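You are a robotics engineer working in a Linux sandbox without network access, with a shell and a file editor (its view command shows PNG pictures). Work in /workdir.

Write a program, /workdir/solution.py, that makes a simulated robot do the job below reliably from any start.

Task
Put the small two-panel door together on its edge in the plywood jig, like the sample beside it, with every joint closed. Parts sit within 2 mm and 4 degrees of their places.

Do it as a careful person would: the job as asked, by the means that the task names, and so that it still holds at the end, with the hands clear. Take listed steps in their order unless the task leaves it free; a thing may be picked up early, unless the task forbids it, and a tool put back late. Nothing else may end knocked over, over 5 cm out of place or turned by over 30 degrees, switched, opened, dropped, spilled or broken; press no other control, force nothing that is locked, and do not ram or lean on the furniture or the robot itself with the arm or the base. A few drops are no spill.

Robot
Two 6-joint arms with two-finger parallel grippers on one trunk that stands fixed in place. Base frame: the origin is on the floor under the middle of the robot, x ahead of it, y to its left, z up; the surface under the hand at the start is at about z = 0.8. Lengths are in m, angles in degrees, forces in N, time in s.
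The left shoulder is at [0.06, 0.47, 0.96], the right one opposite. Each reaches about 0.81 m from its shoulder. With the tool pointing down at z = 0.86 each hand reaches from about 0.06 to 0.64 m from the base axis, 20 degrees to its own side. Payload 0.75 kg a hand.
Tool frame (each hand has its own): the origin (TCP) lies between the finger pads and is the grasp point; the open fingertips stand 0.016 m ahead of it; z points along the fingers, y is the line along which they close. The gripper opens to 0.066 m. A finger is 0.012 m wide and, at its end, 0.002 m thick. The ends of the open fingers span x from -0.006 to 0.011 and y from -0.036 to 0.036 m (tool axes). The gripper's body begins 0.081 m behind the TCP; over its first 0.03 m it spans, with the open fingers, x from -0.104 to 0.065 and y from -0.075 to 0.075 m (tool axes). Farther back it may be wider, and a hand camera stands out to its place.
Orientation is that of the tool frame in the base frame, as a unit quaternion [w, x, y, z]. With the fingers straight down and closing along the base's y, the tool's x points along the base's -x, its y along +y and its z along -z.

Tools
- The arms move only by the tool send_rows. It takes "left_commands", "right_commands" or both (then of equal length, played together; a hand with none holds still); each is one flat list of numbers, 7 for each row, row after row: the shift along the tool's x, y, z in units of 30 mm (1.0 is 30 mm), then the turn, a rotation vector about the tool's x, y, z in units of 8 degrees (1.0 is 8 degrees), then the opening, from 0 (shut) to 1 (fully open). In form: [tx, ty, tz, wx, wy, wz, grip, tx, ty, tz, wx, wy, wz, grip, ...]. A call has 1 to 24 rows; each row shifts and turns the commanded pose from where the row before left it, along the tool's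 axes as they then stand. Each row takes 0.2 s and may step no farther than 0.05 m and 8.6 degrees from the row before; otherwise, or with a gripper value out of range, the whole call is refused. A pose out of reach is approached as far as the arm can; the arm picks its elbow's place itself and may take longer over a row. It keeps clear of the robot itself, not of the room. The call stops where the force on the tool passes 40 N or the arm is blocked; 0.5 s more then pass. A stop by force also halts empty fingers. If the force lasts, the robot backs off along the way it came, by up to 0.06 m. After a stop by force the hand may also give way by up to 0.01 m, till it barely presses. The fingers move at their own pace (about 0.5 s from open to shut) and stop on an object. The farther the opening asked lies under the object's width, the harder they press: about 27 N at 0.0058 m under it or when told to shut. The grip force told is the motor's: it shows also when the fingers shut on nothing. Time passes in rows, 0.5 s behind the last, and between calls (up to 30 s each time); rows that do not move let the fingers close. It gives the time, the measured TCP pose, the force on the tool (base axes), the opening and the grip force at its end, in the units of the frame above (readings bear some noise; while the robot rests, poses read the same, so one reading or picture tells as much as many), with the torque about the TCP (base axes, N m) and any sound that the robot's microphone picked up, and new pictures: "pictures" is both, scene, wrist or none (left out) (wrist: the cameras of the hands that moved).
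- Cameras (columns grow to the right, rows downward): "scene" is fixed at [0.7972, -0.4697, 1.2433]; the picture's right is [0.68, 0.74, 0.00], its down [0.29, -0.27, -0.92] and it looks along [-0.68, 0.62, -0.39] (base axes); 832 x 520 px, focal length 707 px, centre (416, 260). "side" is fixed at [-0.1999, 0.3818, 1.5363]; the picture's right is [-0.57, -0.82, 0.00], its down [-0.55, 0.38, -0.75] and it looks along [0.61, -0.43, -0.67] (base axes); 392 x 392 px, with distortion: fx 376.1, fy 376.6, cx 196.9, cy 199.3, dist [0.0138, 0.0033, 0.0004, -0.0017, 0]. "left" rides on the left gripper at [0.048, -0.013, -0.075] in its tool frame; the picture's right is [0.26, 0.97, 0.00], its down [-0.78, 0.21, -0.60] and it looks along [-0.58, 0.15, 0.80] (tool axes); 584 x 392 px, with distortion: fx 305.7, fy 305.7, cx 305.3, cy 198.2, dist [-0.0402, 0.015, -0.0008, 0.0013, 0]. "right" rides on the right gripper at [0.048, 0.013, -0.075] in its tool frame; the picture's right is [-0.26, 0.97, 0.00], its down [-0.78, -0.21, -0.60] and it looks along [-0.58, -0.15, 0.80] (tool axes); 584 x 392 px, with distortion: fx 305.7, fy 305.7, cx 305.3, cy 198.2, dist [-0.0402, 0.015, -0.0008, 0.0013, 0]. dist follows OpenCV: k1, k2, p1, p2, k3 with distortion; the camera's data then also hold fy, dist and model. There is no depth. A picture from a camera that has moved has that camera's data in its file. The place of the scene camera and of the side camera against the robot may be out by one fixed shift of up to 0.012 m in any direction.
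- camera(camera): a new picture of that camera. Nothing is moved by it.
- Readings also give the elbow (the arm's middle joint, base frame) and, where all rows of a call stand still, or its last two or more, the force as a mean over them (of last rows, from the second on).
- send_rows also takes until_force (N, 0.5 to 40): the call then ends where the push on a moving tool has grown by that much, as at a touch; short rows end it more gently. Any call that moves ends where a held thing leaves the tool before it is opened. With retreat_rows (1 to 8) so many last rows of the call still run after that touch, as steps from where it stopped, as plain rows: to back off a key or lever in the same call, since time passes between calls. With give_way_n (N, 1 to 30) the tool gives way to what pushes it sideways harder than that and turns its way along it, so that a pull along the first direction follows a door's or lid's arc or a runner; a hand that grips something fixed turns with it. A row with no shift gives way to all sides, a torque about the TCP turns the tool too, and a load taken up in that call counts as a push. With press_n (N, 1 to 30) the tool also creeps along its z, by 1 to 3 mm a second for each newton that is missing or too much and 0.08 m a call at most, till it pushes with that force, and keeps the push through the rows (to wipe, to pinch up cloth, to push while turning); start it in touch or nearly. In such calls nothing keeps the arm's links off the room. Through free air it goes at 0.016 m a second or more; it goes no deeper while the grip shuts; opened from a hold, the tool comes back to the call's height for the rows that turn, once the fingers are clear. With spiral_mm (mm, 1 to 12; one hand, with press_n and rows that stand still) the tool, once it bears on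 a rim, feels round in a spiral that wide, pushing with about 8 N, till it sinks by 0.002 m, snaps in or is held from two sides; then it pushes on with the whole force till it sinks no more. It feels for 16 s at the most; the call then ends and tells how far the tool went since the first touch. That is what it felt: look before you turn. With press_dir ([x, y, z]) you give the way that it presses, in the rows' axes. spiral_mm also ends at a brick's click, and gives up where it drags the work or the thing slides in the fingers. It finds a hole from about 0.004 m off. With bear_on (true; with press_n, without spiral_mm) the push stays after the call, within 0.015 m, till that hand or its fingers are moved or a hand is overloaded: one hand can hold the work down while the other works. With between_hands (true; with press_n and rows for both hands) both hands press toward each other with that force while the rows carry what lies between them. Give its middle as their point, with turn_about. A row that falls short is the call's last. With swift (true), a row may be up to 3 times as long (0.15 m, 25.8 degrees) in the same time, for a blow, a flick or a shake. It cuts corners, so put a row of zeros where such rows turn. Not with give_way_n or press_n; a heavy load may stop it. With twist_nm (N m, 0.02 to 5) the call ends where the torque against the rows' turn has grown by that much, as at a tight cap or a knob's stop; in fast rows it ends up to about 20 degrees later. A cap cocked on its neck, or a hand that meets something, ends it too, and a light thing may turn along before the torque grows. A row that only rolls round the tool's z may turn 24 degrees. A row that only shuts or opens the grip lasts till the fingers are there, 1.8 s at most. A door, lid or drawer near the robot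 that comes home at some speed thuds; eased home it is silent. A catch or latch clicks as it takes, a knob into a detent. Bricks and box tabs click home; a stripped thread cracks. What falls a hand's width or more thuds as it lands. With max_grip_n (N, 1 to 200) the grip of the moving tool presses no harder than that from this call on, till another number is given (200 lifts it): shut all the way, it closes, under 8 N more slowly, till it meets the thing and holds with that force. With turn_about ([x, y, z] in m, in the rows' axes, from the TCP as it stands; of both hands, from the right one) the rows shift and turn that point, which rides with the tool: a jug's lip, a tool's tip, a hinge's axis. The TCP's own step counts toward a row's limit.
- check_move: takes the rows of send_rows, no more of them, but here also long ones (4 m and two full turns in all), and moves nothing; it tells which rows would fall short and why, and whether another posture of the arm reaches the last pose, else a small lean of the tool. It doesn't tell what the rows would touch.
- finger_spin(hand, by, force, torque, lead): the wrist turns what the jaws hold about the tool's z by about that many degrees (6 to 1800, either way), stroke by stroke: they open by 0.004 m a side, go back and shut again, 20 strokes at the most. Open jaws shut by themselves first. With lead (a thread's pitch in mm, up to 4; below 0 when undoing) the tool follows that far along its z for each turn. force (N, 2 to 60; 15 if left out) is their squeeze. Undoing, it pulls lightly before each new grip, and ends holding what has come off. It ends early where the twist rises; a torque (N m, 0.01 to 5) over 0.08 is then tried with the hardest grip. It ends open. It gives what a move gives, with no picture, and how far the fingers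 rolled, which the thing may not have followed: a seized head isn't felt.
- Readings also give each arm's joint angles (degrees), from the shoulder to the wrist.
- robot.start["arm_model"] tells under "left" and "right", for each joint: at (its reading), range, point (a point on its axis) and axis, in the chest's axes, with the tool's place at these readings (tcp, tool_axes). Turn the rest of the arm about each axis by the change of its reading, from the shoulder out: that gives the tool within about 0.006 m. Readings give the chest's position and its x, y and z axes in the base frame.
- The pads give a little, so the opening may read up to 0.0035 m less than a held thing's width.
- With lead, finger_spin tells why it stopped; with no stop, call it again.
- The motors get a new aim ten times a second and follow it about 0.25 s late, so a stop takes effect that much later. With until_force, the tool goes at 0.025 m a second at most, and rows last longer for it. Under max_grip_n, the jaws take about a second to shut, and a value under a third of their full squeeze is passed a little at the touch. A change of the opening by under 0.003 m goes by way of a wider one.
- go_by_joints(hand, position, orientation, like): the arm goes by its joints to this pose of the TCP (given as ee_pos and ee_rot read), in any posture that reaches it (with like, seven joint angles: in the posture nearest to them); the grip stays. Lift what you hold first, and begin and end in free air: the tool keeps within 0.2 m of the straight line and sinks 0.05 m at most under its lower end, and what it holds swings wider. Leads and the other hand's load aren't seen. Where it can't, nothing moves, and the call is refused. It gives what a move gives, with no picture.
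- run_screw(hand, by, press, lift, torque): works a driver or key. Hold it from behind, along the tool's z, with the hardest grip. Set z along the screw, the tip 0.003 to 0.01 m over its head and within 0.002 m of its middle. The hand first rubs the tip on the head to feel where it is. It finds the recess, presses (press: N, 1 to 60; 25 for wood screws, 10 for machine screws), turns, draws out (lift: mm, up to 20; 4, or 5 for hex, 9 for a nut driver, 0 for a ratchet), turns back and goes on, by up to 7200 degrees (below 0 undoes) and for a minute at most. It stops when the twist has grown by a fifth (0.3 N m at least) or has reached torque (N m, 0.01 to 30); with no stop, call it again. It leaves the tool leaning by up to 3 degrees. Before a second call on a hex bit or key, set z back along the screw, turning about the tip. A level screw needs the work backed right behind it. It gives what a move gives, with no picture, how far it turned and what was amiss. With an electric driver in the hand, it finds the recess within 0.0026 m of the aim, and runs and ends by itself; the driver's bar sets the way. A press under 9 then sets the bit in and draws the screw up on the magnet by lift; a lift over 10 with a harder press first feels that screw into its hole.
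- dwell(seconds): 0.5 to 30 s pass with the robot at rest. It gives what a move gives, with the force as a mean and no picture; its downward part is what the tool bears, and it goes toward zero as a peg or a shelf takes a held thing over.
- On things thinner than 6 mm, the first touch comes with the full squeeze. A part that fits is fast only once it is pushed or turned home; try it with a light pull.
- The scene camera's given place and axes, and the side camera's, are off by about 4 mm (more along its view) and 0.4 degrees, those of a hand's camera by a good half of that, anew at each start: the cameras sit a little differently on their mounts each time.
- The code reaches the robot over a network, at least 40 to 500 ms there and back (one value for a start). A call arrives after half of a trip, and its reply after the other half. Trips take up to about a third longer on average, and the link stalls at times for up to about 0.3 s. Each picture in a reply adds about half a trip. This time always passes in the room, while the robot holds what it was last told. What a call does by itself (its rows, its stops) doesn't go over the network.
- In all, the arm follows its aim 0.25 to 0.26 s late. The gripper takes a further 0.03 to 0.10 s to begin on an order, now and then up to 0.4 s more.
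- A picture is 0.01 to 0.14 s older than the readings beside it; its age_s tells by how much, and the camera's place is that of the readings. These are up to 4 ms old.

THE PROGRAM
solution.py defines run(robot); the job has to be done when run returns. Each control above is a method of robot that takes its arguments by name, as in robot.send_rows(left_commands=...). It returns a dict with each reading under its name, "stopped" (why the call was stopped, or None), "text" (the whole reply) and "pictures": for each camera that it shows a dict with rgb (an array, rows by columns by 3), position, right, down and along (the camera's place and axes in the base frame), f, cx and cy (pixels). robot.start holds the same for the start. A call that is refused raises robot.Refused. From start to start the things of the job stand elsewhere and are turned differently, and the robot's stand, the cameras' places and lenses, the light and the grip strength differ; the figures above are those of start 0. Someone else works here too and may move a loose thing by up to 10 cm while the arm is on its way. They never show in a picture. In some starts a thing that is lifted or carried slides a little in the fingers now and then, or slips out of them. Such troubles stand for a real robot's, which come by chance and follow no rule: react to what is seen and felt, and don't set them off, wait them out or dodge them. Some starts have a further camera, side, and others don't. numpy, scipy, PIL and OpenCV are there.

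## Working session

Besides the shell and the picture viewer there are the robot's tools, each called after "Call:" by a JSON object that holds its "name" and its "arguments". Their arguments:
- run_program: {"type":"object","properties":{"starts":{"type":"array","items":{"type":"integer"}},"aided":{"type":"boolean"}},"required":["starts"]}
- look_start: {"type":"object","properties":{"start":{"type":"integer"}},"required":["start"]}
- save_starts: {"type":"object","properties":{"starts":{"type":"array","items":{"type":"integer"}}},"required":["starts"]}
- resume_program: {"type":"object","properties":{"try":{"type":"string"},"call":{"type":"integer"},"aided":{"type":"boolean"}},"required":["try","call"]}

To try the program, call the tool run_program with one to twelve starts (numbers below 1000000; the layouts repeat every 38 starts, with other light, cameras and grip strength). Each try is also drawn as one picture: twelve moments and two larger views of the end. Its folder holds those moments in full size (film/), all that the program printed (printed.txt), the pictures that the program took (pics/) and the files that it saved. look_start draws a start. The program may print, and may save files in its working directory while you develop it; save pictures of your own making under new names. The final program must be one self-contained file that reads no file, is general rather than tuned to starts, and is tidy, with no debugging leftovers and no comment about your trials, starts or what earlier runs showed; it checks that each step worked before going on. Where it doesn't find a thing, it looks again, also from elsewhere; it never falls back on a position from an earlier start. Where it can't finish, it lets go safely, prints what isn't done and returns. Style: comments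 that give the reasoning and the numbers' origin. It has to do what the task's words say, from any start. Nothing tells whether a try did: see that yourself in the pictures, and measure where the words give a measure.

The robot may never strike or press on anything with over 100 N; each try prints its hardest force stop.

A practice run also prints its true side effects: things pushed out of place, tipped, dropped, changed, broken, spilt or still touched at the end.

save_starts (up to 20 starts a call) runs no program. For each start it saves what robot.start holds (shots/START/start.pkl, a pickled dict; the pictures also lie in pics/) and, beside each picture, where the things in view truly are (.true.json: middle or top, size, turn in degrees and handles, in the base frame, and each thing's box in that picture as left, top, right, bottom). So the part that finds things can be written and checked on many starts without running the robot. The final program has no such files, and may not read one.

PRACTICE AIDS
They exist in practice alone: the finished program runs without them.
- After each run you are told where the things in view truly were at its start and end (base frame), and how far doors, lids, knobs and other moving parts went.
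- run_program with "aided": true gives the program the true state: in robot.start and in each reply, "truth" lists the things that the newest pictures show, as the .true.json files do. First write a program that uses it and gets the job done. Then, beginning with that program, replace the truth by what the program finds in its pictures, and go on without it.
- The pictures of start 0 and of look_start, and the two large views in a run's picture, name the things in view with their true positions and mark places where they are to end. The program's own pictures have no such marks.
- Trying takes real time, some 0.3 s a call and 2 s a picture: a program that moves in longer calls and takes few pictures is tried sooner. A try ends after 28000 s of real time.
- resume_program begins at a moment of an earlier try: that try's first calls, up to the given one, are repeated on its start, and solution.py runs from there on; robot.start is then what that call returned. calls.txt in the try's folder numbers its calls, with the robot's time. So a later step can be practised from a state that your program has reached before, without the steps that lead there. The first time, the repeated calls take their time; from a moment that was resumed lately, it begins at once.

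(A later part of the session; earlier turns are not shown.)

```bash
cd /workdir; cat src/p6_survey.py src/p7_detect.py src/p8_grasp.py
```

```text
# --------------------------------------------------------------------------------------
# Finding the fixtures, and looking the bench over
# --------------------------------------------------------------------------------------

# The work station in the jig's axes (x along the jig, to the robot's left; y towards the
# robot). The racks and the sample are fixed to it; where it stands is found at every start.
STATION = [("jig", JIG, np.eye(4)),
           ("panel rack", PANEL_RACK, pose(p=(0.25, 0.09, 0))),
           ("rail rack", RAIL_RACK, pose(rot(90 * DEG * EZ), (-0.235, 0.045, 0))),
           ("sample", SAMPLE, pose(p=(0.3, -0.045, 0)))]
# Other work lies round it: a wrapped board, a slat, and drawers and frames behind them.
OTHER_WORK = np.array([box((-231, 415), (-600, -102), (0, 31)), box((-785, -245), (-200, -120), (0, 34)),
                       box(2000, (-600, -235), (0, 150))])
# No loose part stands higher than a rail on end.
LOOSE_ROOM = np.array([box((-700, 450), (-250, 400), (-300, 140))])


def find_station(cell, view):
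    """Tries the station's outline all over the bench within the arms' reach."""
    jig = cell.fixtures[0]
    best, steps = np.array([0.45, 0, 90 * DEG]), np.array([6 * MM, 6 * MM, 3 * DEG])
    for counts, blur in (((30, 45, 3), 5), ((4, 4, 4), 2)):
        jig.put(pose(rot(best[2] * EZ), (*best[:2], BENCH)), np.array([0.015, 0.015, 0, 0, 0, 1.5 * DEG]))
        edges = [(thing, apply(thing.local if thing.parent else np.eye(4), thing.shape.points),
                  *view.outline(thing.shape, thing.T, cell.solids(), 18, whole=True)) for thing in cell.fixtures]
        local = np.concatenate([points[k] for _, points, k, *_ in edges])
        bins = direction_bin(np.concatenate([entry[-1] for entry in edges]))
        grid = best + steps * np.array(list(itertools.product(*[range(-n, n + 1) for n in counts])))
        scores = []
        for tries in np.array_split(grid, len(grid) // 500):
            T = pose(rot(tries[:, 2:] * EZ), np.c_[tries[:, :2], np.full(len(tries), BENCH)])
            seen, near = view.nearness(view.project(apply(T, local)), bins, blur)
            scores.append(np.where(seen, near, 0.3).sum(1))
        best, steps = grid[np.concatenate(scores).argmax()], steps / 3
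    jig.local = pose(rot(best[2] * EZ), (*best[:2], BENCH))
    return cell.match(view.camera, [(view, thing) for thing in cell.fixtures], 0.7) >= 0.7


def set_up(cell):
    flat = np.array([MM, MM, 0.2 * MM, 0, 0, 0.3 * DEG])
    for name, shape, T in STATION:
        thing = Thing(cell.belief, name, shape, T, flat)
        thing.parent = cell.fixtures[0] if cell.fixtures else None
        cell.fixtures.append(thing)
    if not find_station(cell, cell.view("scene", cell.robot.start["pictures"]["scene"])):
        # The hands may hide it; they go up and back, which needs no map, and look for it too.
        for arm in cell.arms:
            arm.follow([PARKED * arm.signs])
        if not any(find_station(cell, cell.snapshot(name)) for name in cell.cameras):
            raise Setback("the jig is not to be seen")
    cell.furniture.append((OTHER_WORK, cell.fixtures[0].T))


def survey(cell, plan):
    """Takes a picture for each (arm, target) from a new direction, and one of the whole scene.

    Each picture keeps a frame of its own for its camera, which later fits go on refining.
    """
    for arm in cell.arms:
        cell.park(arm)
    views, earlier = [], {arm: [arm.q] for arm in cell.arms}
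    cell.furniture.append((LOOSE_ROOM, cell.fixtures[0].T))
    try:
        for arm, target in plan:
            cell.park(arm.mate)
            Q = cell.viewpoints(arm, target, 0.26, 0.36, 30 * MM)
            if not len(Q):
                continue
            toward = unit(target - (arm.pose_at(Q) @ arm.camera.local)[:, :3, 3])
            others = unit(target - np.array([view.T[:3, 3] for view in views] + [cell.scene.T[:3, 3]]))
            # New directions tell shapes apart, and new postures the joints' offsets.
            worth = np.arccos((toward @ others.T).max(1)).clip(0, 0.6) - 0.5 * toward[:, 2] \
                + 0.25 * np.linalg.norm(Q[:, None] - earlier[arm], axis=-1).min(1).clip(0, 1.3) \
                - 0.08 * np.abs(Q - arm.q).max(1)
            view, = cell.views(cell.travel(arm, Q[worth.argmax()], pictures="wrist"), 0.55)
            earlier[arm].append(arm.q)
            view.camera = cell.keep(view.camera)
            views.append(view)
        cell.park(arm)
    finally:
        cell.furniture.pop()
    return views + [cell.snapshot("scene")]


def targets(cell, left, right):
    """A survey's plan from places for each hand, in the jig's axes and in millimetres."""
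    return [(arm, apply(cell.fixtures[0].T, np.array([place]) * MM)[0])
            for arm, places in zip(cell.arms, (left, right)) for place in places]


def whole_bench(cell):
    """All the places where parts usually lie, each hand from the jig on; then far-off known parts."""
    plan = targets(cell, [(60, 20, 20), (130, 70, 20), (100, 0, 20), (0, 90, 20)],
                   [(-60, 40, 20), (-20, 80, 20), (-190, 70, 20), (-280, 80, 20), (-300, 40, 20)])
    far = [part.T[:3, 3] for part in cell.parts
           if min(np.linalg.norm(part.T[:3, 3] - target) for _, target in plan) > 0.15]
    return plan + [(cell.left if target[1] > 0 else cell.right, target) for target in far[:3]]


def outskirts(cell):
    """Where a part may have been moved or fallen to: all round the usual places."""
    return targets(cell, [(260, 150, 20), (80, 190, 20), (130, -70, 20), (-20, -70, 20)],
                   [(-130, -70, 20), (-120, 190, 20), (-330, 170, 20), (-420, 30, 20)])


def round_the_door(cell):
    return targets(cell, [(50, 0, 110)], [(-50, 0, 110)])


# --------------------------------------------------------------------------------------
# Finding loose parts in whatever pose they lie
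# --------------------------------------------------------------------------------------

VOXEL = 4 * MM


class Evidence:
    """What a set of views says about the places that known things neither fill nor hide."""

    def __init__(self, cell, views, wood):
        self.views, solids = views, cell.solids()
        self.depths = []
        for view in views:
            grid = np.stack(np.meshgrid(*[np.arange(1.5, n + 2, 4) for n in view.size]), -1)
            self.depths.append(cast(view.T[:3, 3], view.rays(grid), solids)[0].reshape(grid.shape[:2]))
        # The hull: voxels that have the wood's colour from every side.
        self.low = np.array([0.17, cell.fixtures[0].T[1, 3] - 0.56, BENCH - VOXEL / 2])
        self.hull = np.full((130, 240, 38), -4, np.float32)
        k = np.argwhere(self.hull[1:-1, 1:-1, 1:-1]) + 1
        odds = np.zeros(len(k))
        for n, view in enumerate(views):
            X = self.low + k * VOXEL
            seen, index = self.sight(n, X, view.project(X))
            odds += seen * view.colour_odds(wood)[index]
            k, odds = k[odds > -1.9 - 0.5 * n], odds[odds > -1.9 - 0.5 * n]
        free = distance(self.low + k * VOXEL, solids + cell.furniture[:2], VOXEL) > -MM
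        self.hull[tuple(k[free].T)] = odds[free]

    def sight(self, n, X, u):
        view = self.views[n]
        seen, index = view.pixel(u)
        ahead = X @ view.T[:3, 2] - view.T[:3, 3] @ view.T[:3, 2]
        return seen & (ahead > 0.03) & (ahead < self.depths[n][index[0] // 4, index[1] // 4] + 3 * MM), index

    def filled(self, shape, T):
        """How far the shape at the poses T lies within the hull: 0 for wholly, else below."""
        k = np.clip((apply(T, shape.core) - self.low) / VOXEL + 0.5, 0, np.subtract(self.hull.shape, 1)).astype(int)
        return np.clip(self.hull[k[..., 0], k[..., 1], k[..., 2]] - 0.8, -3, 0).mean(-1)

    def edges(self, shape, T, blur):
        """How much nearer to like-running edges than by chance the shape's outline lies."""
        points, along, faces = shape.frame
        X, score = apply(T, points), np.zeros(len(T))
        ahead = X + along @ np.swapaxes(T[:, :3, :3], 1, 2) * MM
        for n, view in enumerate(self.views):
            if not view.pixel(view.project(X[::20]))[0].any():
                continue
            eye = apply(inverse(T), view.T[None, :3, 3])
            facing = [eye[:, 0] @ face.T > (points * face).sum(1) for face in faces]
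            u = view.project(X)
            near = view.nearness(u, direction_bin((view.project(ahead) - u)[..., ::-1] * [1, -1]), blur)[1]
            # Edges between two lit faces of the same wood are faint, so they count half.
            weight = (facing[0] ^ facing[1]) + 0.5 * (facing[0] & facing[1])
            score += (self.sight(n, X, u)[0] * weight * (near - 0.3)).sum(1)
        return score / len(points)

    def candidates(self, shape, rng):
        """Random poses in the hull, improved by annealing; the best of each cluster."""
        k = np.argwhere(self.hull > 0.9)
        if not len(k):
            return []
        # Parts lie on a face, or lean; any other pose is reached from those.
        count = 30000
        faces = CUBE[rng.integers(len(CUBE), size=count)]
        lean = rng.uniform(0, 50 * DEG, (count, 1)) * (rng.random((count, 1)) < 0.5)
        T = pose(rot(rng.uniform(0, 2 * np.pi, (count, 1)) * EZ) @ rot(lean * EX) @ faces,
                 self.low + (k[rng.integers(len(k), size=count)] + rng.uniform(-0.5, 0.5, (count, 3))) * VOXEL)
        sunk = apply(T, shape.corners)[..., 2].min(1) - BENCH
        T[:, 2, 3] -= np.where(sunk < 12 * MM, sunk, 0)
        T = T[np.argsort(-self.filled(shape, T))[:1500]]

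        def worth(T, blur):
            return self.edges(shape, T, blur) + 1.5 * self.filled(shape, T)

        turn = 1 / np.sqrt((shape.half ** 2).sum() - shape.half ** 2)
        for keep, size, blur in ((300, 5, 5), (150, 4, 4), (80, 3, 3), (40, 2, 2.2), (16, 1.2, 1.6)):
            score = worth(T, blur)
            best = spaced(T, score, shape, keep, 2.5 * size * MM)
            T, score = T[best], score[best]
            for _ in range(5):
                # Steps along and about the part's own axes, a few of them at a time.
                steps = rng.normal(size=(400 // keep + 1, len(T), 6)) * np.r_[1, 1, 1, turn] * size * MM
                steps *= rng.random(steps.shape) < 0.45
                tries = np.r_[T[None], T @ nudge(np.eye(4), steps)]
                scores = np.r_[score, worth(tries[1:].reshape(-1, 4, 4), blur)].reshape(-1, len(T))
                T, score = tries[scores.argmax(0), np.arange(len(T))], scores.max(0)
        return T[spaced(T, score, shape, 8, 8 * MM)]


def spaced(T, score, shape, count, apart):
    """The best poses that differ by more than `apart`, and crowd no place with all of them."""
    axes = T[:, :3, :3] * np.sqrt(shape.half)
    marks = np.c_[T[:, :3, 3], (axes @ np.swapaxes(axes, 1, 2)).reshape(-1, 9)]
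    score, chosen = score.copy(), []
    while len(chosen) < count and np.isfinite(score.max()):
        chosen.append(score.argmax())
        score[np.linalg.norm(marks - marks[chosen[-1]], axis=1) < apart] = -np.inf
        score[np.linalg.norm(marks[:, :3] - marks[chosen[-1], :3], axis=1) < 40 * MM] -= 2 / count
    return chosen


def find_parts(cell, views):
    """Searches the views for the lost parts."""
    for shape in [STILE_BLANK, RAIL_BLANK, PANEL] * 3:
        todo = [part for part in cell.lost if part.blank is shape]
        if not todo:
            continue
        evidence = Evidence(cell, views, shape.wood)
        for T in evidence.candidates(shape, cell.rng):
            if not todo or distance(apply(T, shape.skin), cell.obstacles()).min() < -4 * MM:
                continue
            part = todo[0]
            part.put(T, spread(2, 2))
            cell.parts.append(part)
            share = cell.match(part, [(view, part) for view in views], shape.least)
            trace("candidate", part.name, share, part.T[:3, 3] * 1000)
            if share < shape.least:
                cell.parts.remove(part)
            else:
                cell.lost.remove(todo.pop(0))


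def groove_marks(part, side):
    """Points along the middle of one of the part's two narrow sides, and along both its flanks."""
    across, along = (EZ, EX) if part.blank is STILE_BLANK else (EX, EZ)
    half = part.shape.bulk[0, 1]
    line = side * across * (half + 0.2 * MM) + np.linspace(-0.85, 0.85, 15)[:, None] * along * half
    return line + np.array([0, 6, -6])[:, None, None] * MM * EY


def weigh_grooves(cell, part, views):
    """Adds to the log odds of a groove in each of the part's two narrow sides.

    From a width of 2.5 px on, a groove shows under 0.93 times as bright as its flanks.
    In the shade of a narrow gap it doesn't, so a side that faces something tells little.
    """
    for (n, side), view in itertools.product(enumerate((1, -1)), views if part.blank is not PANEL else ()):
        X = apply(part.T, groove_marks(part, side))
        u, seen = view.project(X), view.sees(X, cell.solids()).all(0)
        if seen.sum() >= 4:
            width = np.abs((u[1] - u[2]) @ (unit(u[0, -1] - u[0, 0])[::-1] * [1, -1]))[seen].mean() / 2
            light = cv2.remap(view.light, np.float32(u), None, cv2.INTER_LINEAR)[:, seen]
            ratio = np.median(light[0] / (light[1:].min(0) + 1))
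            before = X[0, seen] + unit(X[0].mean(0) - part.T[:3, 3]) * 10 * MM
            room = (distance(before, cell.obstacles(part)[1:]) > 5 * MM).mean()
            trace("groove", part, side, view.name, width, ratio, room, seen.sum())
            odds = np.clip((0.93 - ratio) * 20, -0.5 - 2 * room, 3) * np.clip(width - 2.3, 0, 2) * (ratio < 1.3)
            part.grooves[n] = np.clip(part.grooves[n] + odds, -8, 8)


def sort_parts(cell):
    """Gives stiles and rails their likeliest kinds, with the groove on their plus side.

    Of the three rails one has two grooves, which may settle what the others are.
    """
    parts = [part for part in cell.parts + cell.lost if part.blank is not PANEL]
    crossness = np.array([np.exp(-np.logaddexp(*-part.grooves)) * (part.blank is RAIL_BLANK) for part in parts])
    for part, cross in zip(parts, crossness / crossness.sum()):
        if part in cell.lost:
            continue
        if part.grooves[1] > part.grooves[0]:
            part.local = part.local @ pose(rot(np.pi * (EX if part.blank is STILE_BLANK else EZ)))
            part.grooves = part.grooves[::-1]
        part.kind = STILE if part.blank is STILE_BLANK else \
            CROSS_RAIL if part is parts[crossness.argmax()] else END_RAIL
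        chance = cross if part.kind is CROSS_RAIL else (1 - cross) / (1 + np.exp(-np.ptp(part.grooves)))
        part.shape = part.kind if chance > 0.99 else part.blank


# --------------------------------------------------------------------------------------
# Choosing grasps
# --------------------------------------------------------------------------------------

# The fingers close in towards their tips, so the pads bear mainly on this patch.
PINCH = np.array([2.5, 0, 10]) * MM
PAD = np.array([(x, 0, z) for x in (-2, 2.5, 7) for z in (1, 6, 10, 14)]) * MM
# A hand comes and goes this far along its fingers, each of them this far off the part.
APPROACH, PLAY = 35 * MM, 4.5 * MM

# Tool poses in a part's axes, the part's width there, and a cost for a poor hold.
Grasps = collections.namedtuple("Grasps", "poses widths costs")


@functools.cache
def grasps(shape):
    ends = (-43, -34, -20, 0, 20, 34, 43)
    if shape is STILE:
        places = [(0, 1, itertools.product((-45, -25, -10, 0, 10, 25, 45), [0], (-11, -5, 5, 11))),
                  (0, 2, itertools.product((-30, 0, 30), (-2, 2), [0]))]
    elif shape is PANEL:
        places = [(1, 1, itertools.product((-24, -12, 0, 12, 24), [0], (-39, -30, 0, 30, 39)))]
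    else:
        places = [(0, 0, itertools.product([0], (-3, 0, 3), ends)),
                  (0, 1, itertools.product((-10, 0, 10), [0], ends)),
                  (1, 0, itertools.product([0], [0], (-61, 61)))]
    angles = np.arange(0, 360, 7.5)[:, None] * DEG
    poses, widths, costs = [], [], []
    for block, axis, points in places:
        half, closing = shape.bulk[block, 1], np.eye(3)[axis]
        for point, side in itertools.product(np.array(list(points)) * MM, (closing, -closing)):
            across = np.roll(closing, 1)
            R = rot(angles * closing) @ np.c_[across, side, np.cross(across, side)]
            T = pose(R, point - R @ PINCH)
            borne = (np.abs(apply(T, PAD)) < half).all(-1).mean(-1)
            fingers, housing = (distance(apply(inverse(T), shape.skin), [(boxes, np.eye(4))]).min(-1)
                                for boxes in (gripper_boxes(2 * (half[axis] + MM)), HOUSING))
            # The part's weight turns it in the fingers the more, the farther off they hold.
            lever_cost = (np.linalg.norm(point) / (50 * MM)) ** 2 * (2 if shape is STILE else 0.3)
            good = (borne > 0.24) & (fingers > 0) & (housing > 7 * MM)
            poses.append(T[good])
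            widths.append(np.full(good.sum(), 2 * half[axis]))
            costs.append((3 * (1 - borne) ** 2 + lever_cost + np.exp(1 - housing / (7 * MM)))[good])
    return Grasps(*map(np.concatenate, (poses, widths, costs)))


def posture_cost(Q):
    """Grows as the joints near the ends of their ranges; infinite beyond."""
    free = leeway(Q)
    return np.where(free > 0, np.exp(-np.abs(free) / (8 * DEG)) + 0.3 * Q[..., 3] ** 2, np.inf)


def reach_cost(cell, arm, part, tool, widths, rise, lenient=0):
    """The cost of holding the part with these tool poses, by the joints' and the hand's room.

    The hand has to come and go along its fingers, and to move the part upright by `rise`.
    """
    way = arm.reading_for(np.stack([tool, backed(tool, APPROACH), moved(tool, rise * EZ)], 1))
    cost = np.minimum(posture_cost(way), np.where(leeway(way) > -lenient * DEG, 3, np.inf)).max(1)
    cost[np.ptp(way, axis=1).max(1) > 50 * DEG] = np.inf
    obstacles, room = cell.obstacles(part), np.full(len(tool), -np.inf)
    near = np.concatenate([apply(thing.T, thing.shape.skin) for thing in cell.parts + cell.fixtures
                           if thing is not part])
    near = near[((near > tool[:, :3, 3].min(0) - 0.13) & (near < tool[:, :3, 3].max(0) + 0.13)).all(1)]
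    for width in np.unique(widths):
        k = np.flatnonzero(np.isfinite(cost) & (widths == width))
        # The fingertips may all but touch things; the rest of the hand keeps well off.
        tips = distance(apply(tool[k], finger_points(width + 2 * PLAY)), obstacles).min(-1)
        k, tips = k[tips > -lenient * MM], tips[tips > -lenient * MM]
        body = arm.clearance(way[k], HOUSING_SKIN, obstacles).min(-1) - 7 * MM
        k, tips, body = (values[body > -lenient * MM] for values in (k, tips, body))
        outline = [(gripper_boxes(width + 2 * PLAY), np.eye(4))]
        room[k] = np.minimum(tips, distance(apply(inverse(tool[k]), near), outline, 15 * MM).min(-1, initial=1))
        cost[k] += 3 * np.exp(-room[k].clip(-3 * MM) / (2 * MM)) + 2 * np.exp(-body / (8 * MM))
    return np.where(room > -lenient * MM, cost, np.inf)


def apart_cost(given, given_width, taking):
    """The cost of each grasp of `taking` beside the other hand's, as that stays and as it goes."""
    cost = np.zeros(len(taking.poses))
    giver = [(gripper_boxes(given_width + 2 * PLAY), backed(given, back)) for back in (0, APPROACH)]
    for width in np.unique(taking.widths):
        T = taking.poses[taking.widths == width]
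        points = np.r_[gripper_points(width + 2 * PLAY), [[0, 0, -0.25]]]
        room = distance(np.concatenate([apply(backed(T, back), points) for back in (0, APPROACH)], 1), giver).min(1)
        cost[taking.widths == width] = np.where(room > 8 * MM, 4 * np.exp(-room / (12 * MM)), np.inf)
    # Hands that come from the same side would have their forearms cross.
    return cost + np.where(taking.poses[:, :3, 2] @ given[:3, 2] < 0.4, 0, np.inf)


def cheapest(costs, count):
    k = np.argsort(costs)[:count]
    return k[np.isfinite(costs[k])]


def some(choice, costs, count, rng):
    """Up to `count` of the cheaper grasps, with these costs; chance keeps them varied."""
    k = cheapest(costs + rng.uniform(0, 1, len(costs)), count)
    return Grasps(choice.poses[k], choice.widths[k], costs[k])


def free_poses(cell, count):
    """Random poses for a part in the free air between the arms, over the bench."""
    return pose(Rotation.random(count, cell.rng).as_matrix(),
                cell.rng.uniform((0.27, -0.2, 0.93), (0.42, 0.15, 1.1), (count, 3)))


def resting_place(cell, arm, part, G, width):
    """A free patch of the bench for a stile or rail in the grasp G: cost, tool pose and part's pose.

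    A part that is held askew is let go leaning, with one edge on the bench.
    """
    count, rng, corners = 2500, cell.rng, part.shape.corners
    faces = CUBE[np.abs(CUBE[:, 2, part.shape.half.argmax()]) < 0.5]
    lying = pose(rot(rng.uniform(0, 2 * np.pi, (count, 1)) * EZ) @ faces[rng.integers(len(faces), size=count)],
                 rng.uniform((0.24, -0.45, 0), (0.5, 0.25, 0), (count, 3)))
    lying = moved(lying, (BENCH - apply(lying, corners)[..., 2].min(1))[:, None] * EZ)
    room = np.minimum(distance(apply(lying, part.shape.skin), cell.obstacles(part)[1:]).min(1),
                      apply(lying, corners)[..., 0].min(1) - BENCH_EDGE)
    lying, room = np.repeat(lying[room > 12 * MM], 3, 0), np.repeat(room[room > 12 * MM], 3)
    if not len(lying):
        return np.inf, None, None
    leaning = nudge(lying, rng.normal(size=(len(room), 6)) * [0, 0, 0, 1, 1, 0] * rng.choice([0, 8, 20], (len(room), 1)) * DEG)
    drop = BENCH - apply(leaning, corners)[..., 2].min(1)
    tool = moved(leaning, drop[:, None] * EZ) @ G
    cost = reach_cost(cell, arm, part, tool, np.full(len(room), width), 40 * MM) \
        + 4 * np.exp(-room / (20 * MM)) + drop / (4 * MM) + 3 * np.linalg.norm(lying[:, :2, 3] - (0.33, -0.1), axis=1)
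    return cost.min(), tool[cost.argmin()], lying[cost.argmin()]


def meeting(cell, giver, part, G):
    """Joint readings of the giver at which its mate can take the part with the grasp G."""
    taker, T = giver.mate, free_poses(cell, 12000)
    held = inverse(part.local)
    ways = [arm.reading_for(np.stack([T @ grasp, T @ backed(grasp, APPROACH)], 1))
            for arm, grasp in ((giver, held), (taker, G))]
    # Low and away from the jig, a part that slips does the least harm.
    cost = sum(posture_cost(way).max(1) + np.ptp(way, axis=1).max(1) for way in ways) \
        + 8 * T[:, 2, 3] + 8 * T[:, 0, 3] + 0.2 * np.abs(ways[0][:, 0] - giver.q).max(1)
    obstacles = cell.obstacles(part)
    for k in cheapest(cost, 300):
        (give, _), (take, _) = Q = ways[0][k], ways[1][k]
        if giver.clearance(Q[0], giver.points(), obstacles).min() > 25 * MM \
                and taker.clearance(Q[1], gripper_points(OPEN), obstacles).min() > 25 * MM \
                and taker.clearance(take, HOUSING_SKIN, giver.solids(give)) > 15 * MM \
                and giver.clearance(give, HOUSING_SKIN, taker.solids(take)) > 15 * MM:
            return give
    return None
```

```bash
cd /workdir; cat src/p9_hands.py
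```

```text
# --------------------------------------------------------------------------------------
# Taking, handing over, putting in and letting go
# --------------------------------------------------------------------------------------

# Fingers that stand closer than half the thinnest part hold nothing.
EMPTY = 2.5 * MM


def slips(part):
    """How a part moves in the fingers: it slides along the pads, and above all it pivots."""
    pivot = np.r_[np.cross(EY, part.local[:3, 3] - PINCH), EY] * 3 * DEG
    return np.r_[np.diag(np.r_[MM, 0.3 * MM, MM, np.full(3, 0.7 * DEG)]), [pivot]]


def see_load(cell, arm, views, size=1.0):
    part = arm.load
    if arm.gap < EMPTY:
        raise Setback(f"the {part.name} has slipped out of the {arm.side} hand")
    return cell.track(part, views, slips(part) * size, or_colour=True)


def close_on(cell, arm, part, G, width):
    """Brings the hand before the part, sees that it is there, and takes hold of it."""
    giver = arm.mate if arm.mate.load is part else None
    before, obstacles = backed(part.T @ G, APPROACH), cell.obstacles() + arm.mate.solids()
    # The wider the fingers stand, the more of the part the hand's camera sees between them.
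    arm.opening = next((gap for gap in np.linspace(OPEN, width + 2 * PLAY, 4)
                        if distance(apply(before, finger_points(gap)), obstacles).min() > 8 * MM),
                       width + 2 * PLAY)
    views = cell.views(cell.travel(arm, arm.reading_for(before), pictures="both"))
    if not (see_load(cell, giver, views) if giver else cell.still_there(part, views)):
        raise Setback(f"the {part.name} is not where it was")
    weigh_grooves(cell, part, views)
    goal = part.T @ G
    if np.linalg.norm(step_to(arm.T, backed(goal, APPROACH))[:3]) > 15 * MM:
        raise Setback(f"the {part.name} has moved")
    arm.set_fingers(width + 2 * PLAY)
    arm.slide(backed(goal, 0.8 * APPROACH), goal, pace=8 * MM)
    # Off the middle, one finger would shove the part before the other meets it.
    if (np.abs(step_to(arm.T, goal)[:3] @ goal[:3, :3]) > np.array([2.5, 1.5, 2]) * MM).any():
        arm.slide(goal)
    trace("grasp", part, arm.side, step_to(arm.T, goal)[:3] @ goal[:3, :3] * 1000, goal[:3, 2], apply(G, PINCH[None]) * 1000, width * 1000)
    arm.set_fingers(0)
    if not -3.5 * MM < arm.gap - width < 3 * MM:
        let_go(arm)
        if not giver:
            cell.lose(part)
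        raise Setback(f"the {arm.side} hand missed the {part.name}")
    part.attach(arm.tool)
    part.fade(1, slips(part))
    arm.load, arm.width = part, width


def let_go(arm):
    """Opens the fingers a little, and draws them back the way they came."""
    if arm.load and arm.load.parent is arm.tool:
        arm.load.attach(None)
    arm.load = None
    if arm.opening == 0:
        arm.set_fingers(arm.gap + 2 * PLAY + MM)
    arm.slide(backed(arm.T, APPROACH), pace=8 * MM)


def pick_up(cell, arm, part, G, width, rise):
    cell.park(arm.mate)
    close_on(cell, arm, part, G, width)
    start = arm.T
    views = cell.views(arm.slide(moved(start, rise * EZ), pictures="both"))
    if see_load(cell, arm, views):
        weigh_grooves(cell, part, views)
    elif not part.snug:
        # A part that hangs in the fingers no one knows how is not carried about.
        arm.slide(start, free=False)
        let_go(arm)
        raise Setback(f"the {part.name} did not come up as it should")
    part.snug = False


def show_side(cell, arm, side):
    """Turns one of the load's narrow sides to the scene camera, and looks for a groove in it."""
    part, view = arm.load, cell.view("scene", cell.robot.start["pictures"]["scene"])
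    marks, T, eye = groove_marks(part, side)[0], free_poses(cell, 8000), view.T[:3, 3]
    X, Q = apply(T, marks), arm.reading_for(T @ inverse(part.local))
    facing = (unit(X.mean(1) - T[:, :3, 3]) * unit(eye - X.mean(1))).sum(1)
    cost = np.where((facing > 0.7) & (np.abs(view.project(X) / view.size - 0.5) < 0.47).all((1, 2)),
                    posture_cost(Q) + 0.5 * np.abs(Q - arm.q).max(1) + 8 * T[:, 2, 3], np.inf)
    cell.park(arm.mate)
    for k in cheapest(cost, 100):
        if arm.clearance(Q[k], arm.points(), cell.obstacles(part)) > 25 * MM \
                and in_sight(eye, X[k], cell.obstacles(part) + arm.solids(Q[k]) + arm.mate.solids()).mean() > 0.5:
            views = cell.views(cell.travel(arm, Q[k], pictures="both"))
            if see_load(cell, arm, views):
                weigh_grooves(cell, part, views)
            return


def hand_over(cell, giver, taking):
    """Passes the load to the other hand, which takes one of the grasps `taking`."""
    part, taker = giver.load, giver.mate
    for k in cheapest(taking.costs + apart_cost(inverse(part.local), giver.width, taking), 12):
        place = meeting(cell, giver, part, taking.poses[k])
        if place is not None:
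            break
    else:
        raise Setback(f"the hands find no way to pass the {part.name}")
    cell.park(taker)
    cell.travel(giver, place)
    close_on(cell, taker, part, taking.poses[k], taking.widths[k])
    let_go(giver)
    cell.park(giver)
    see_load(cell, taker, cell.look(taker))


def put_down(cell, arm, goal, lying):
    """Lets the load go with the tool at `goal`, so that it comes to lie at the pose `lying`."""
    part = arm.load
    cell.park(arm.mate)
    cell.travel(arm, arm.reading_for(moved(goal, 40 * MM * EZ)))
    arm.slide(moved(goal, -2 * MM * EZ), pace=8 * MM, free=False)
    let_go(arm)
    part.put(lying, spread(1, 1))
    if not cell.track(part, cell.look(arm), spread(2, 2)):
        raise Setback(f"the {part.name} is not where it was put down")


def lower_and_let_go(arm):
    """The last resort: goes straight down until the arm is held up, and lets go there."""
    for _ in range(20):
        height = arm.T[2, 3]
        arm.slide(moved(arm.T, -20 * MM * EZ), pace=6 * MM, free=False)
        if arm.T[2, 3] > height - 8 * MM:
            break
    let_go(arm)


def withdraw(cell):
    """After a setback, gets bare fingers back from what they are at, and a load up out of it."""
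    for arm in cell.arms:
        if arm.load and arm.gap < EMPTY:
            cell.lose(arm.load)
            arm.load = None
    for arm in sorted(cell.arms, key=lambda arm: arm.load is not None):
        obstacles = cell.obstacles(arm.load) + arm.mate.solids()
        with contextlib.suppress(Setback):
            if arm.load:
                rises = np.arange(16)[:, None] * 10 * MM * EZ
                free = distance(apply(moved(arm.T, rises), arm.points()), obstacles).min(1) > 4 * MM
                arm.slide(moved(arm.T, rises[free.argmax()] + 10 * MM * EZ))
            elif arm.clearance(arm.q, arm.points(), obstacles) < 10 * MM:
                let_go(arm)


class Insertion:
    """Puts the load into its place, which has half a millimetre of play and a small lead-in.

    The joints stick and slip by a millimetre or so. So the part is lined up just above each
    opening until it happens to be right, and then lowered by the shoulder alone: the other
    joints stay stuck, and the part lands where it was aimed.
    """

    def __init__(self, cell, arm, seat, goal, neighbours):
        self.cell, self.arm, self.part, self.lookers = cell, arm, arm.load, [arm]
        self.seat, self.goal, self.neighbours = seat, goal, neighbours
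        # The two lower corners, which have to find the openings.
        half = self.part.shape.half
        self.tips = np.array([[x, 0, -np.sign(goal()[2, 2]) * half[2]] for x in (-seat.span, seat.span)])

    def offsets(self):
        """Where the tips are against their final places."""
        return apply(self.part.T, self.tips) - apply(self.goal(), self.tips)

    def height(self):
        return self.offsets()[:, 2].mean()

    def tool_at(self, height, shift=0):
        return moved(self.goal(), height * EZ + shift) @ inverse(self.part.local)

    def see(self, size=1.0):
        views = self.cell.look(*self.lookers)
        for part in self.neighbours:
            self.cell.track(part, views, spread(0.15, 0.2))
        found = see_load(self.cell, self.arm, views, size)
        trace("see", self.part, self.offsets().ravel() * 1000, self.doubt() * 1000)
        return found

    def doubt(self):
        """How well the tips' sideways place against the jig is known."""
        J = np.array([(self.part.jacobian(at) - self.cell.fixtures[0].jacobian(at))[:2]
                      for at in apply(self.part.T, self.tips)]).reshape(4, -1)
        return np.sqrt(np.diag(J @ self.cell.belief.P @ J.T).max())

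    def call_observer(self):
        """Has the other hand look on, from where this one will not come.

        A panel shows its pose best face on and whole; any other part is watched from
        close by, and from across the scene camera's line of sight.
        """
        cell, arm, part, observer = self.cell, self.arm, self.part, self.arm.mate
        if part.shape is PANEL:
            target, near, best = part.T[:3, 3], 0.2, part.T[:3, 1]
        else:
            target, near = apply(part.T, self.tips).mean(0), 0.15
            best = unit(np.cross(target - cell.scene.T[:3, 3], EZ))
        later = [solid for back in (0, APPROACH) for solid in arm.solids(arm.reading_for(backed(self.tool_at(0), back)))]
        Q = cell.viewpoints(observer, target, near, 0.33, 30 * MM)
        Q = Q[observer.clearance(Q, gripper_points(OPEN), later) > 30 * MM][:150]
        marks = np.r_[apply(part.T, part.shape.core), apply(part.T, part.shape.corners)]
        solids, worth = cell.solids(part) + arm.solids(), []
        for tool in observer.pose_at(Q):
            camera = tool @ observer.camera.local
            eye, local = camera[:3, 3], apply(inverse(camera), marks)
            seen = (np.abs(local[:, :2]) < local[:, 2:] * [0.85, 0.55]).all(1) \
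                & in_sight(eye, marks, solids + [(gripper_boxes(OPEN), tool)])
            worth.append(seen.mean() ** 2 * (0.4 + abs(unit(eye - target) @ best)) / np.linalg.norm(eye - target))
        for k in np.argsort(worth)[:-4:-1]:
            if (path := cell.route(observer, Q[k], 25 * MM)) is not None:
                observer.follow(path)
                self.lookers = [arm, observer]
                trace("observer", worth[k], len(Q), (observer.camera.T[:3, 3] - target) * 1000)
                return

    def enter(self, level, shift):
        """Lines the tips up over the opening at that height, and tries whether they go in."""
        arm = self.arm
        shoulder = arm.base.T[:3, 3]
        swing = np.cross(arm.base.T[:3, :3] @ links(arm.q + arm.joints.offsets)[3][1],
                         apply(self.goal(), self.tips).mean(0) + level * EZ - shoulder)
        drift = swing / -swing[2] * [1, 1, 0]
        for tolerance in np.array([0.6, 0.7, 0.9, 1.2, np.inf]) * MM:
            offsets = self.offsets()
            above = offsets[:, 2:] - level
            miss = np.abs(offsets + drift * (above + MM) - shift)[:, :2].max()
            if miss < tolerance and (tolerance == np.inf or above.max() < 9 * MM):
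                break
            arm.slide(self.tool_at(level + 4.5 * MM, shift - drift * 5.5 * MM), pace=6 * MM)
        # Eight millimetres too far make about 4 N, too little to turn the part in the fingers.
        arm.follow([arm.q + np.eye(6)[1] * (above.mean() + 8 * MM) / -swing[2]], 4 * MM, free=False)
        trace("peck", self.part, level * 1000, tolerance * 1000, miss * 1000, above.ravel() * 1000, (self.height() - level) * 1000)
        return self.height() < level - 2.5 * MM

    def push_home(self):
        """Lowers the part in steps that press with 10 N at most, and jiggles it where it catches."""
        arm, stalls = self.arm, 0
        for _ in range(12):
            target = max(self.height() - 22 * MM, -5 * MM)
            arm.slide(self.tool_at(target), pace=5 * MM, free=False)
            if self.height() > max(target + 7 * MM, 2 * MM):
                stalls += 1
                target = self.height() - 8 * MM
                sways = [way * size * (1.5 + stalls) * MM for way in (EX, EY) for size in (1, -1)]
                arm.slide(*[self.tool_at(target, sway) for sway in sways + [0]], pace=4 * MM, free=False)
            trace("push", self.part, target * 1000, self.offsets().ravel() * 1000, stalls)
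            if self.height() < 2 * MM or stalls > 2:
                break

    def is_in(self, slack):
        """Whether the pictures show both tips within `slack` of their depth."""
        return self.see() and self.offsets()[:, 2].max() < slack and np.abs(self.offsets()[:, :2]).max() < 4 * MM

    def run(self, begun):
        """Ends with the part home and still held. If `begun`, it stands in its seat already."""
        arm, cell, seat, top = self.arm, self.cell, self.seat, self.seat.levels[0]
        cell.park(arm.mate)
        if not begun:
            cell.travel(arm, arm.reading_for(self.tool_at(top + 16 * MM)))
        if self.part.shape is PANEL:
            self.call_observer()
        jams = 0
        for attempt in range(10):
            found = self.see()
            # Where it doesn't go in, the pictures may mislead; then they are taken from elsewhere.
            if not found or attempt % 3 == 2 or (len(self.lookers) == 1 and self.doubt() > 0.5 * MM):
                self.call_observer()
                if not self.see(0.3 if found else 1):
                    raise Setback(f"the {self.part.name} is not to be made out in the hand")
            # Should the pictures be out by the same amount each time, chance makes up for it.
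            shift = cell.rng.normal(size=3) * [1, 1, 0] * 0.15 * MM * min(attempt, 5)
            if (begun and attempt == 0) or all(self.enter(level, shift) for level in seat.levels):
                self.push_home()
                if self.is_in(seat.slack + jams * MM):
                    return
                jams += 1
            arm.slide(moved(arm.T, max(top + 7 * MM - self.offsets()[:, 2].min(), 5 * MM) * EZ), pace=6 * MM)
            if jams > 2:
                break
        # It may be a groove that is not where it was thought to be.
        for part in [self.part] + self.neighbours:
            part.grooves = part.grooves.clip(-1, 1)
        raise Setback(f"the {self.part.name} does not go in")
```

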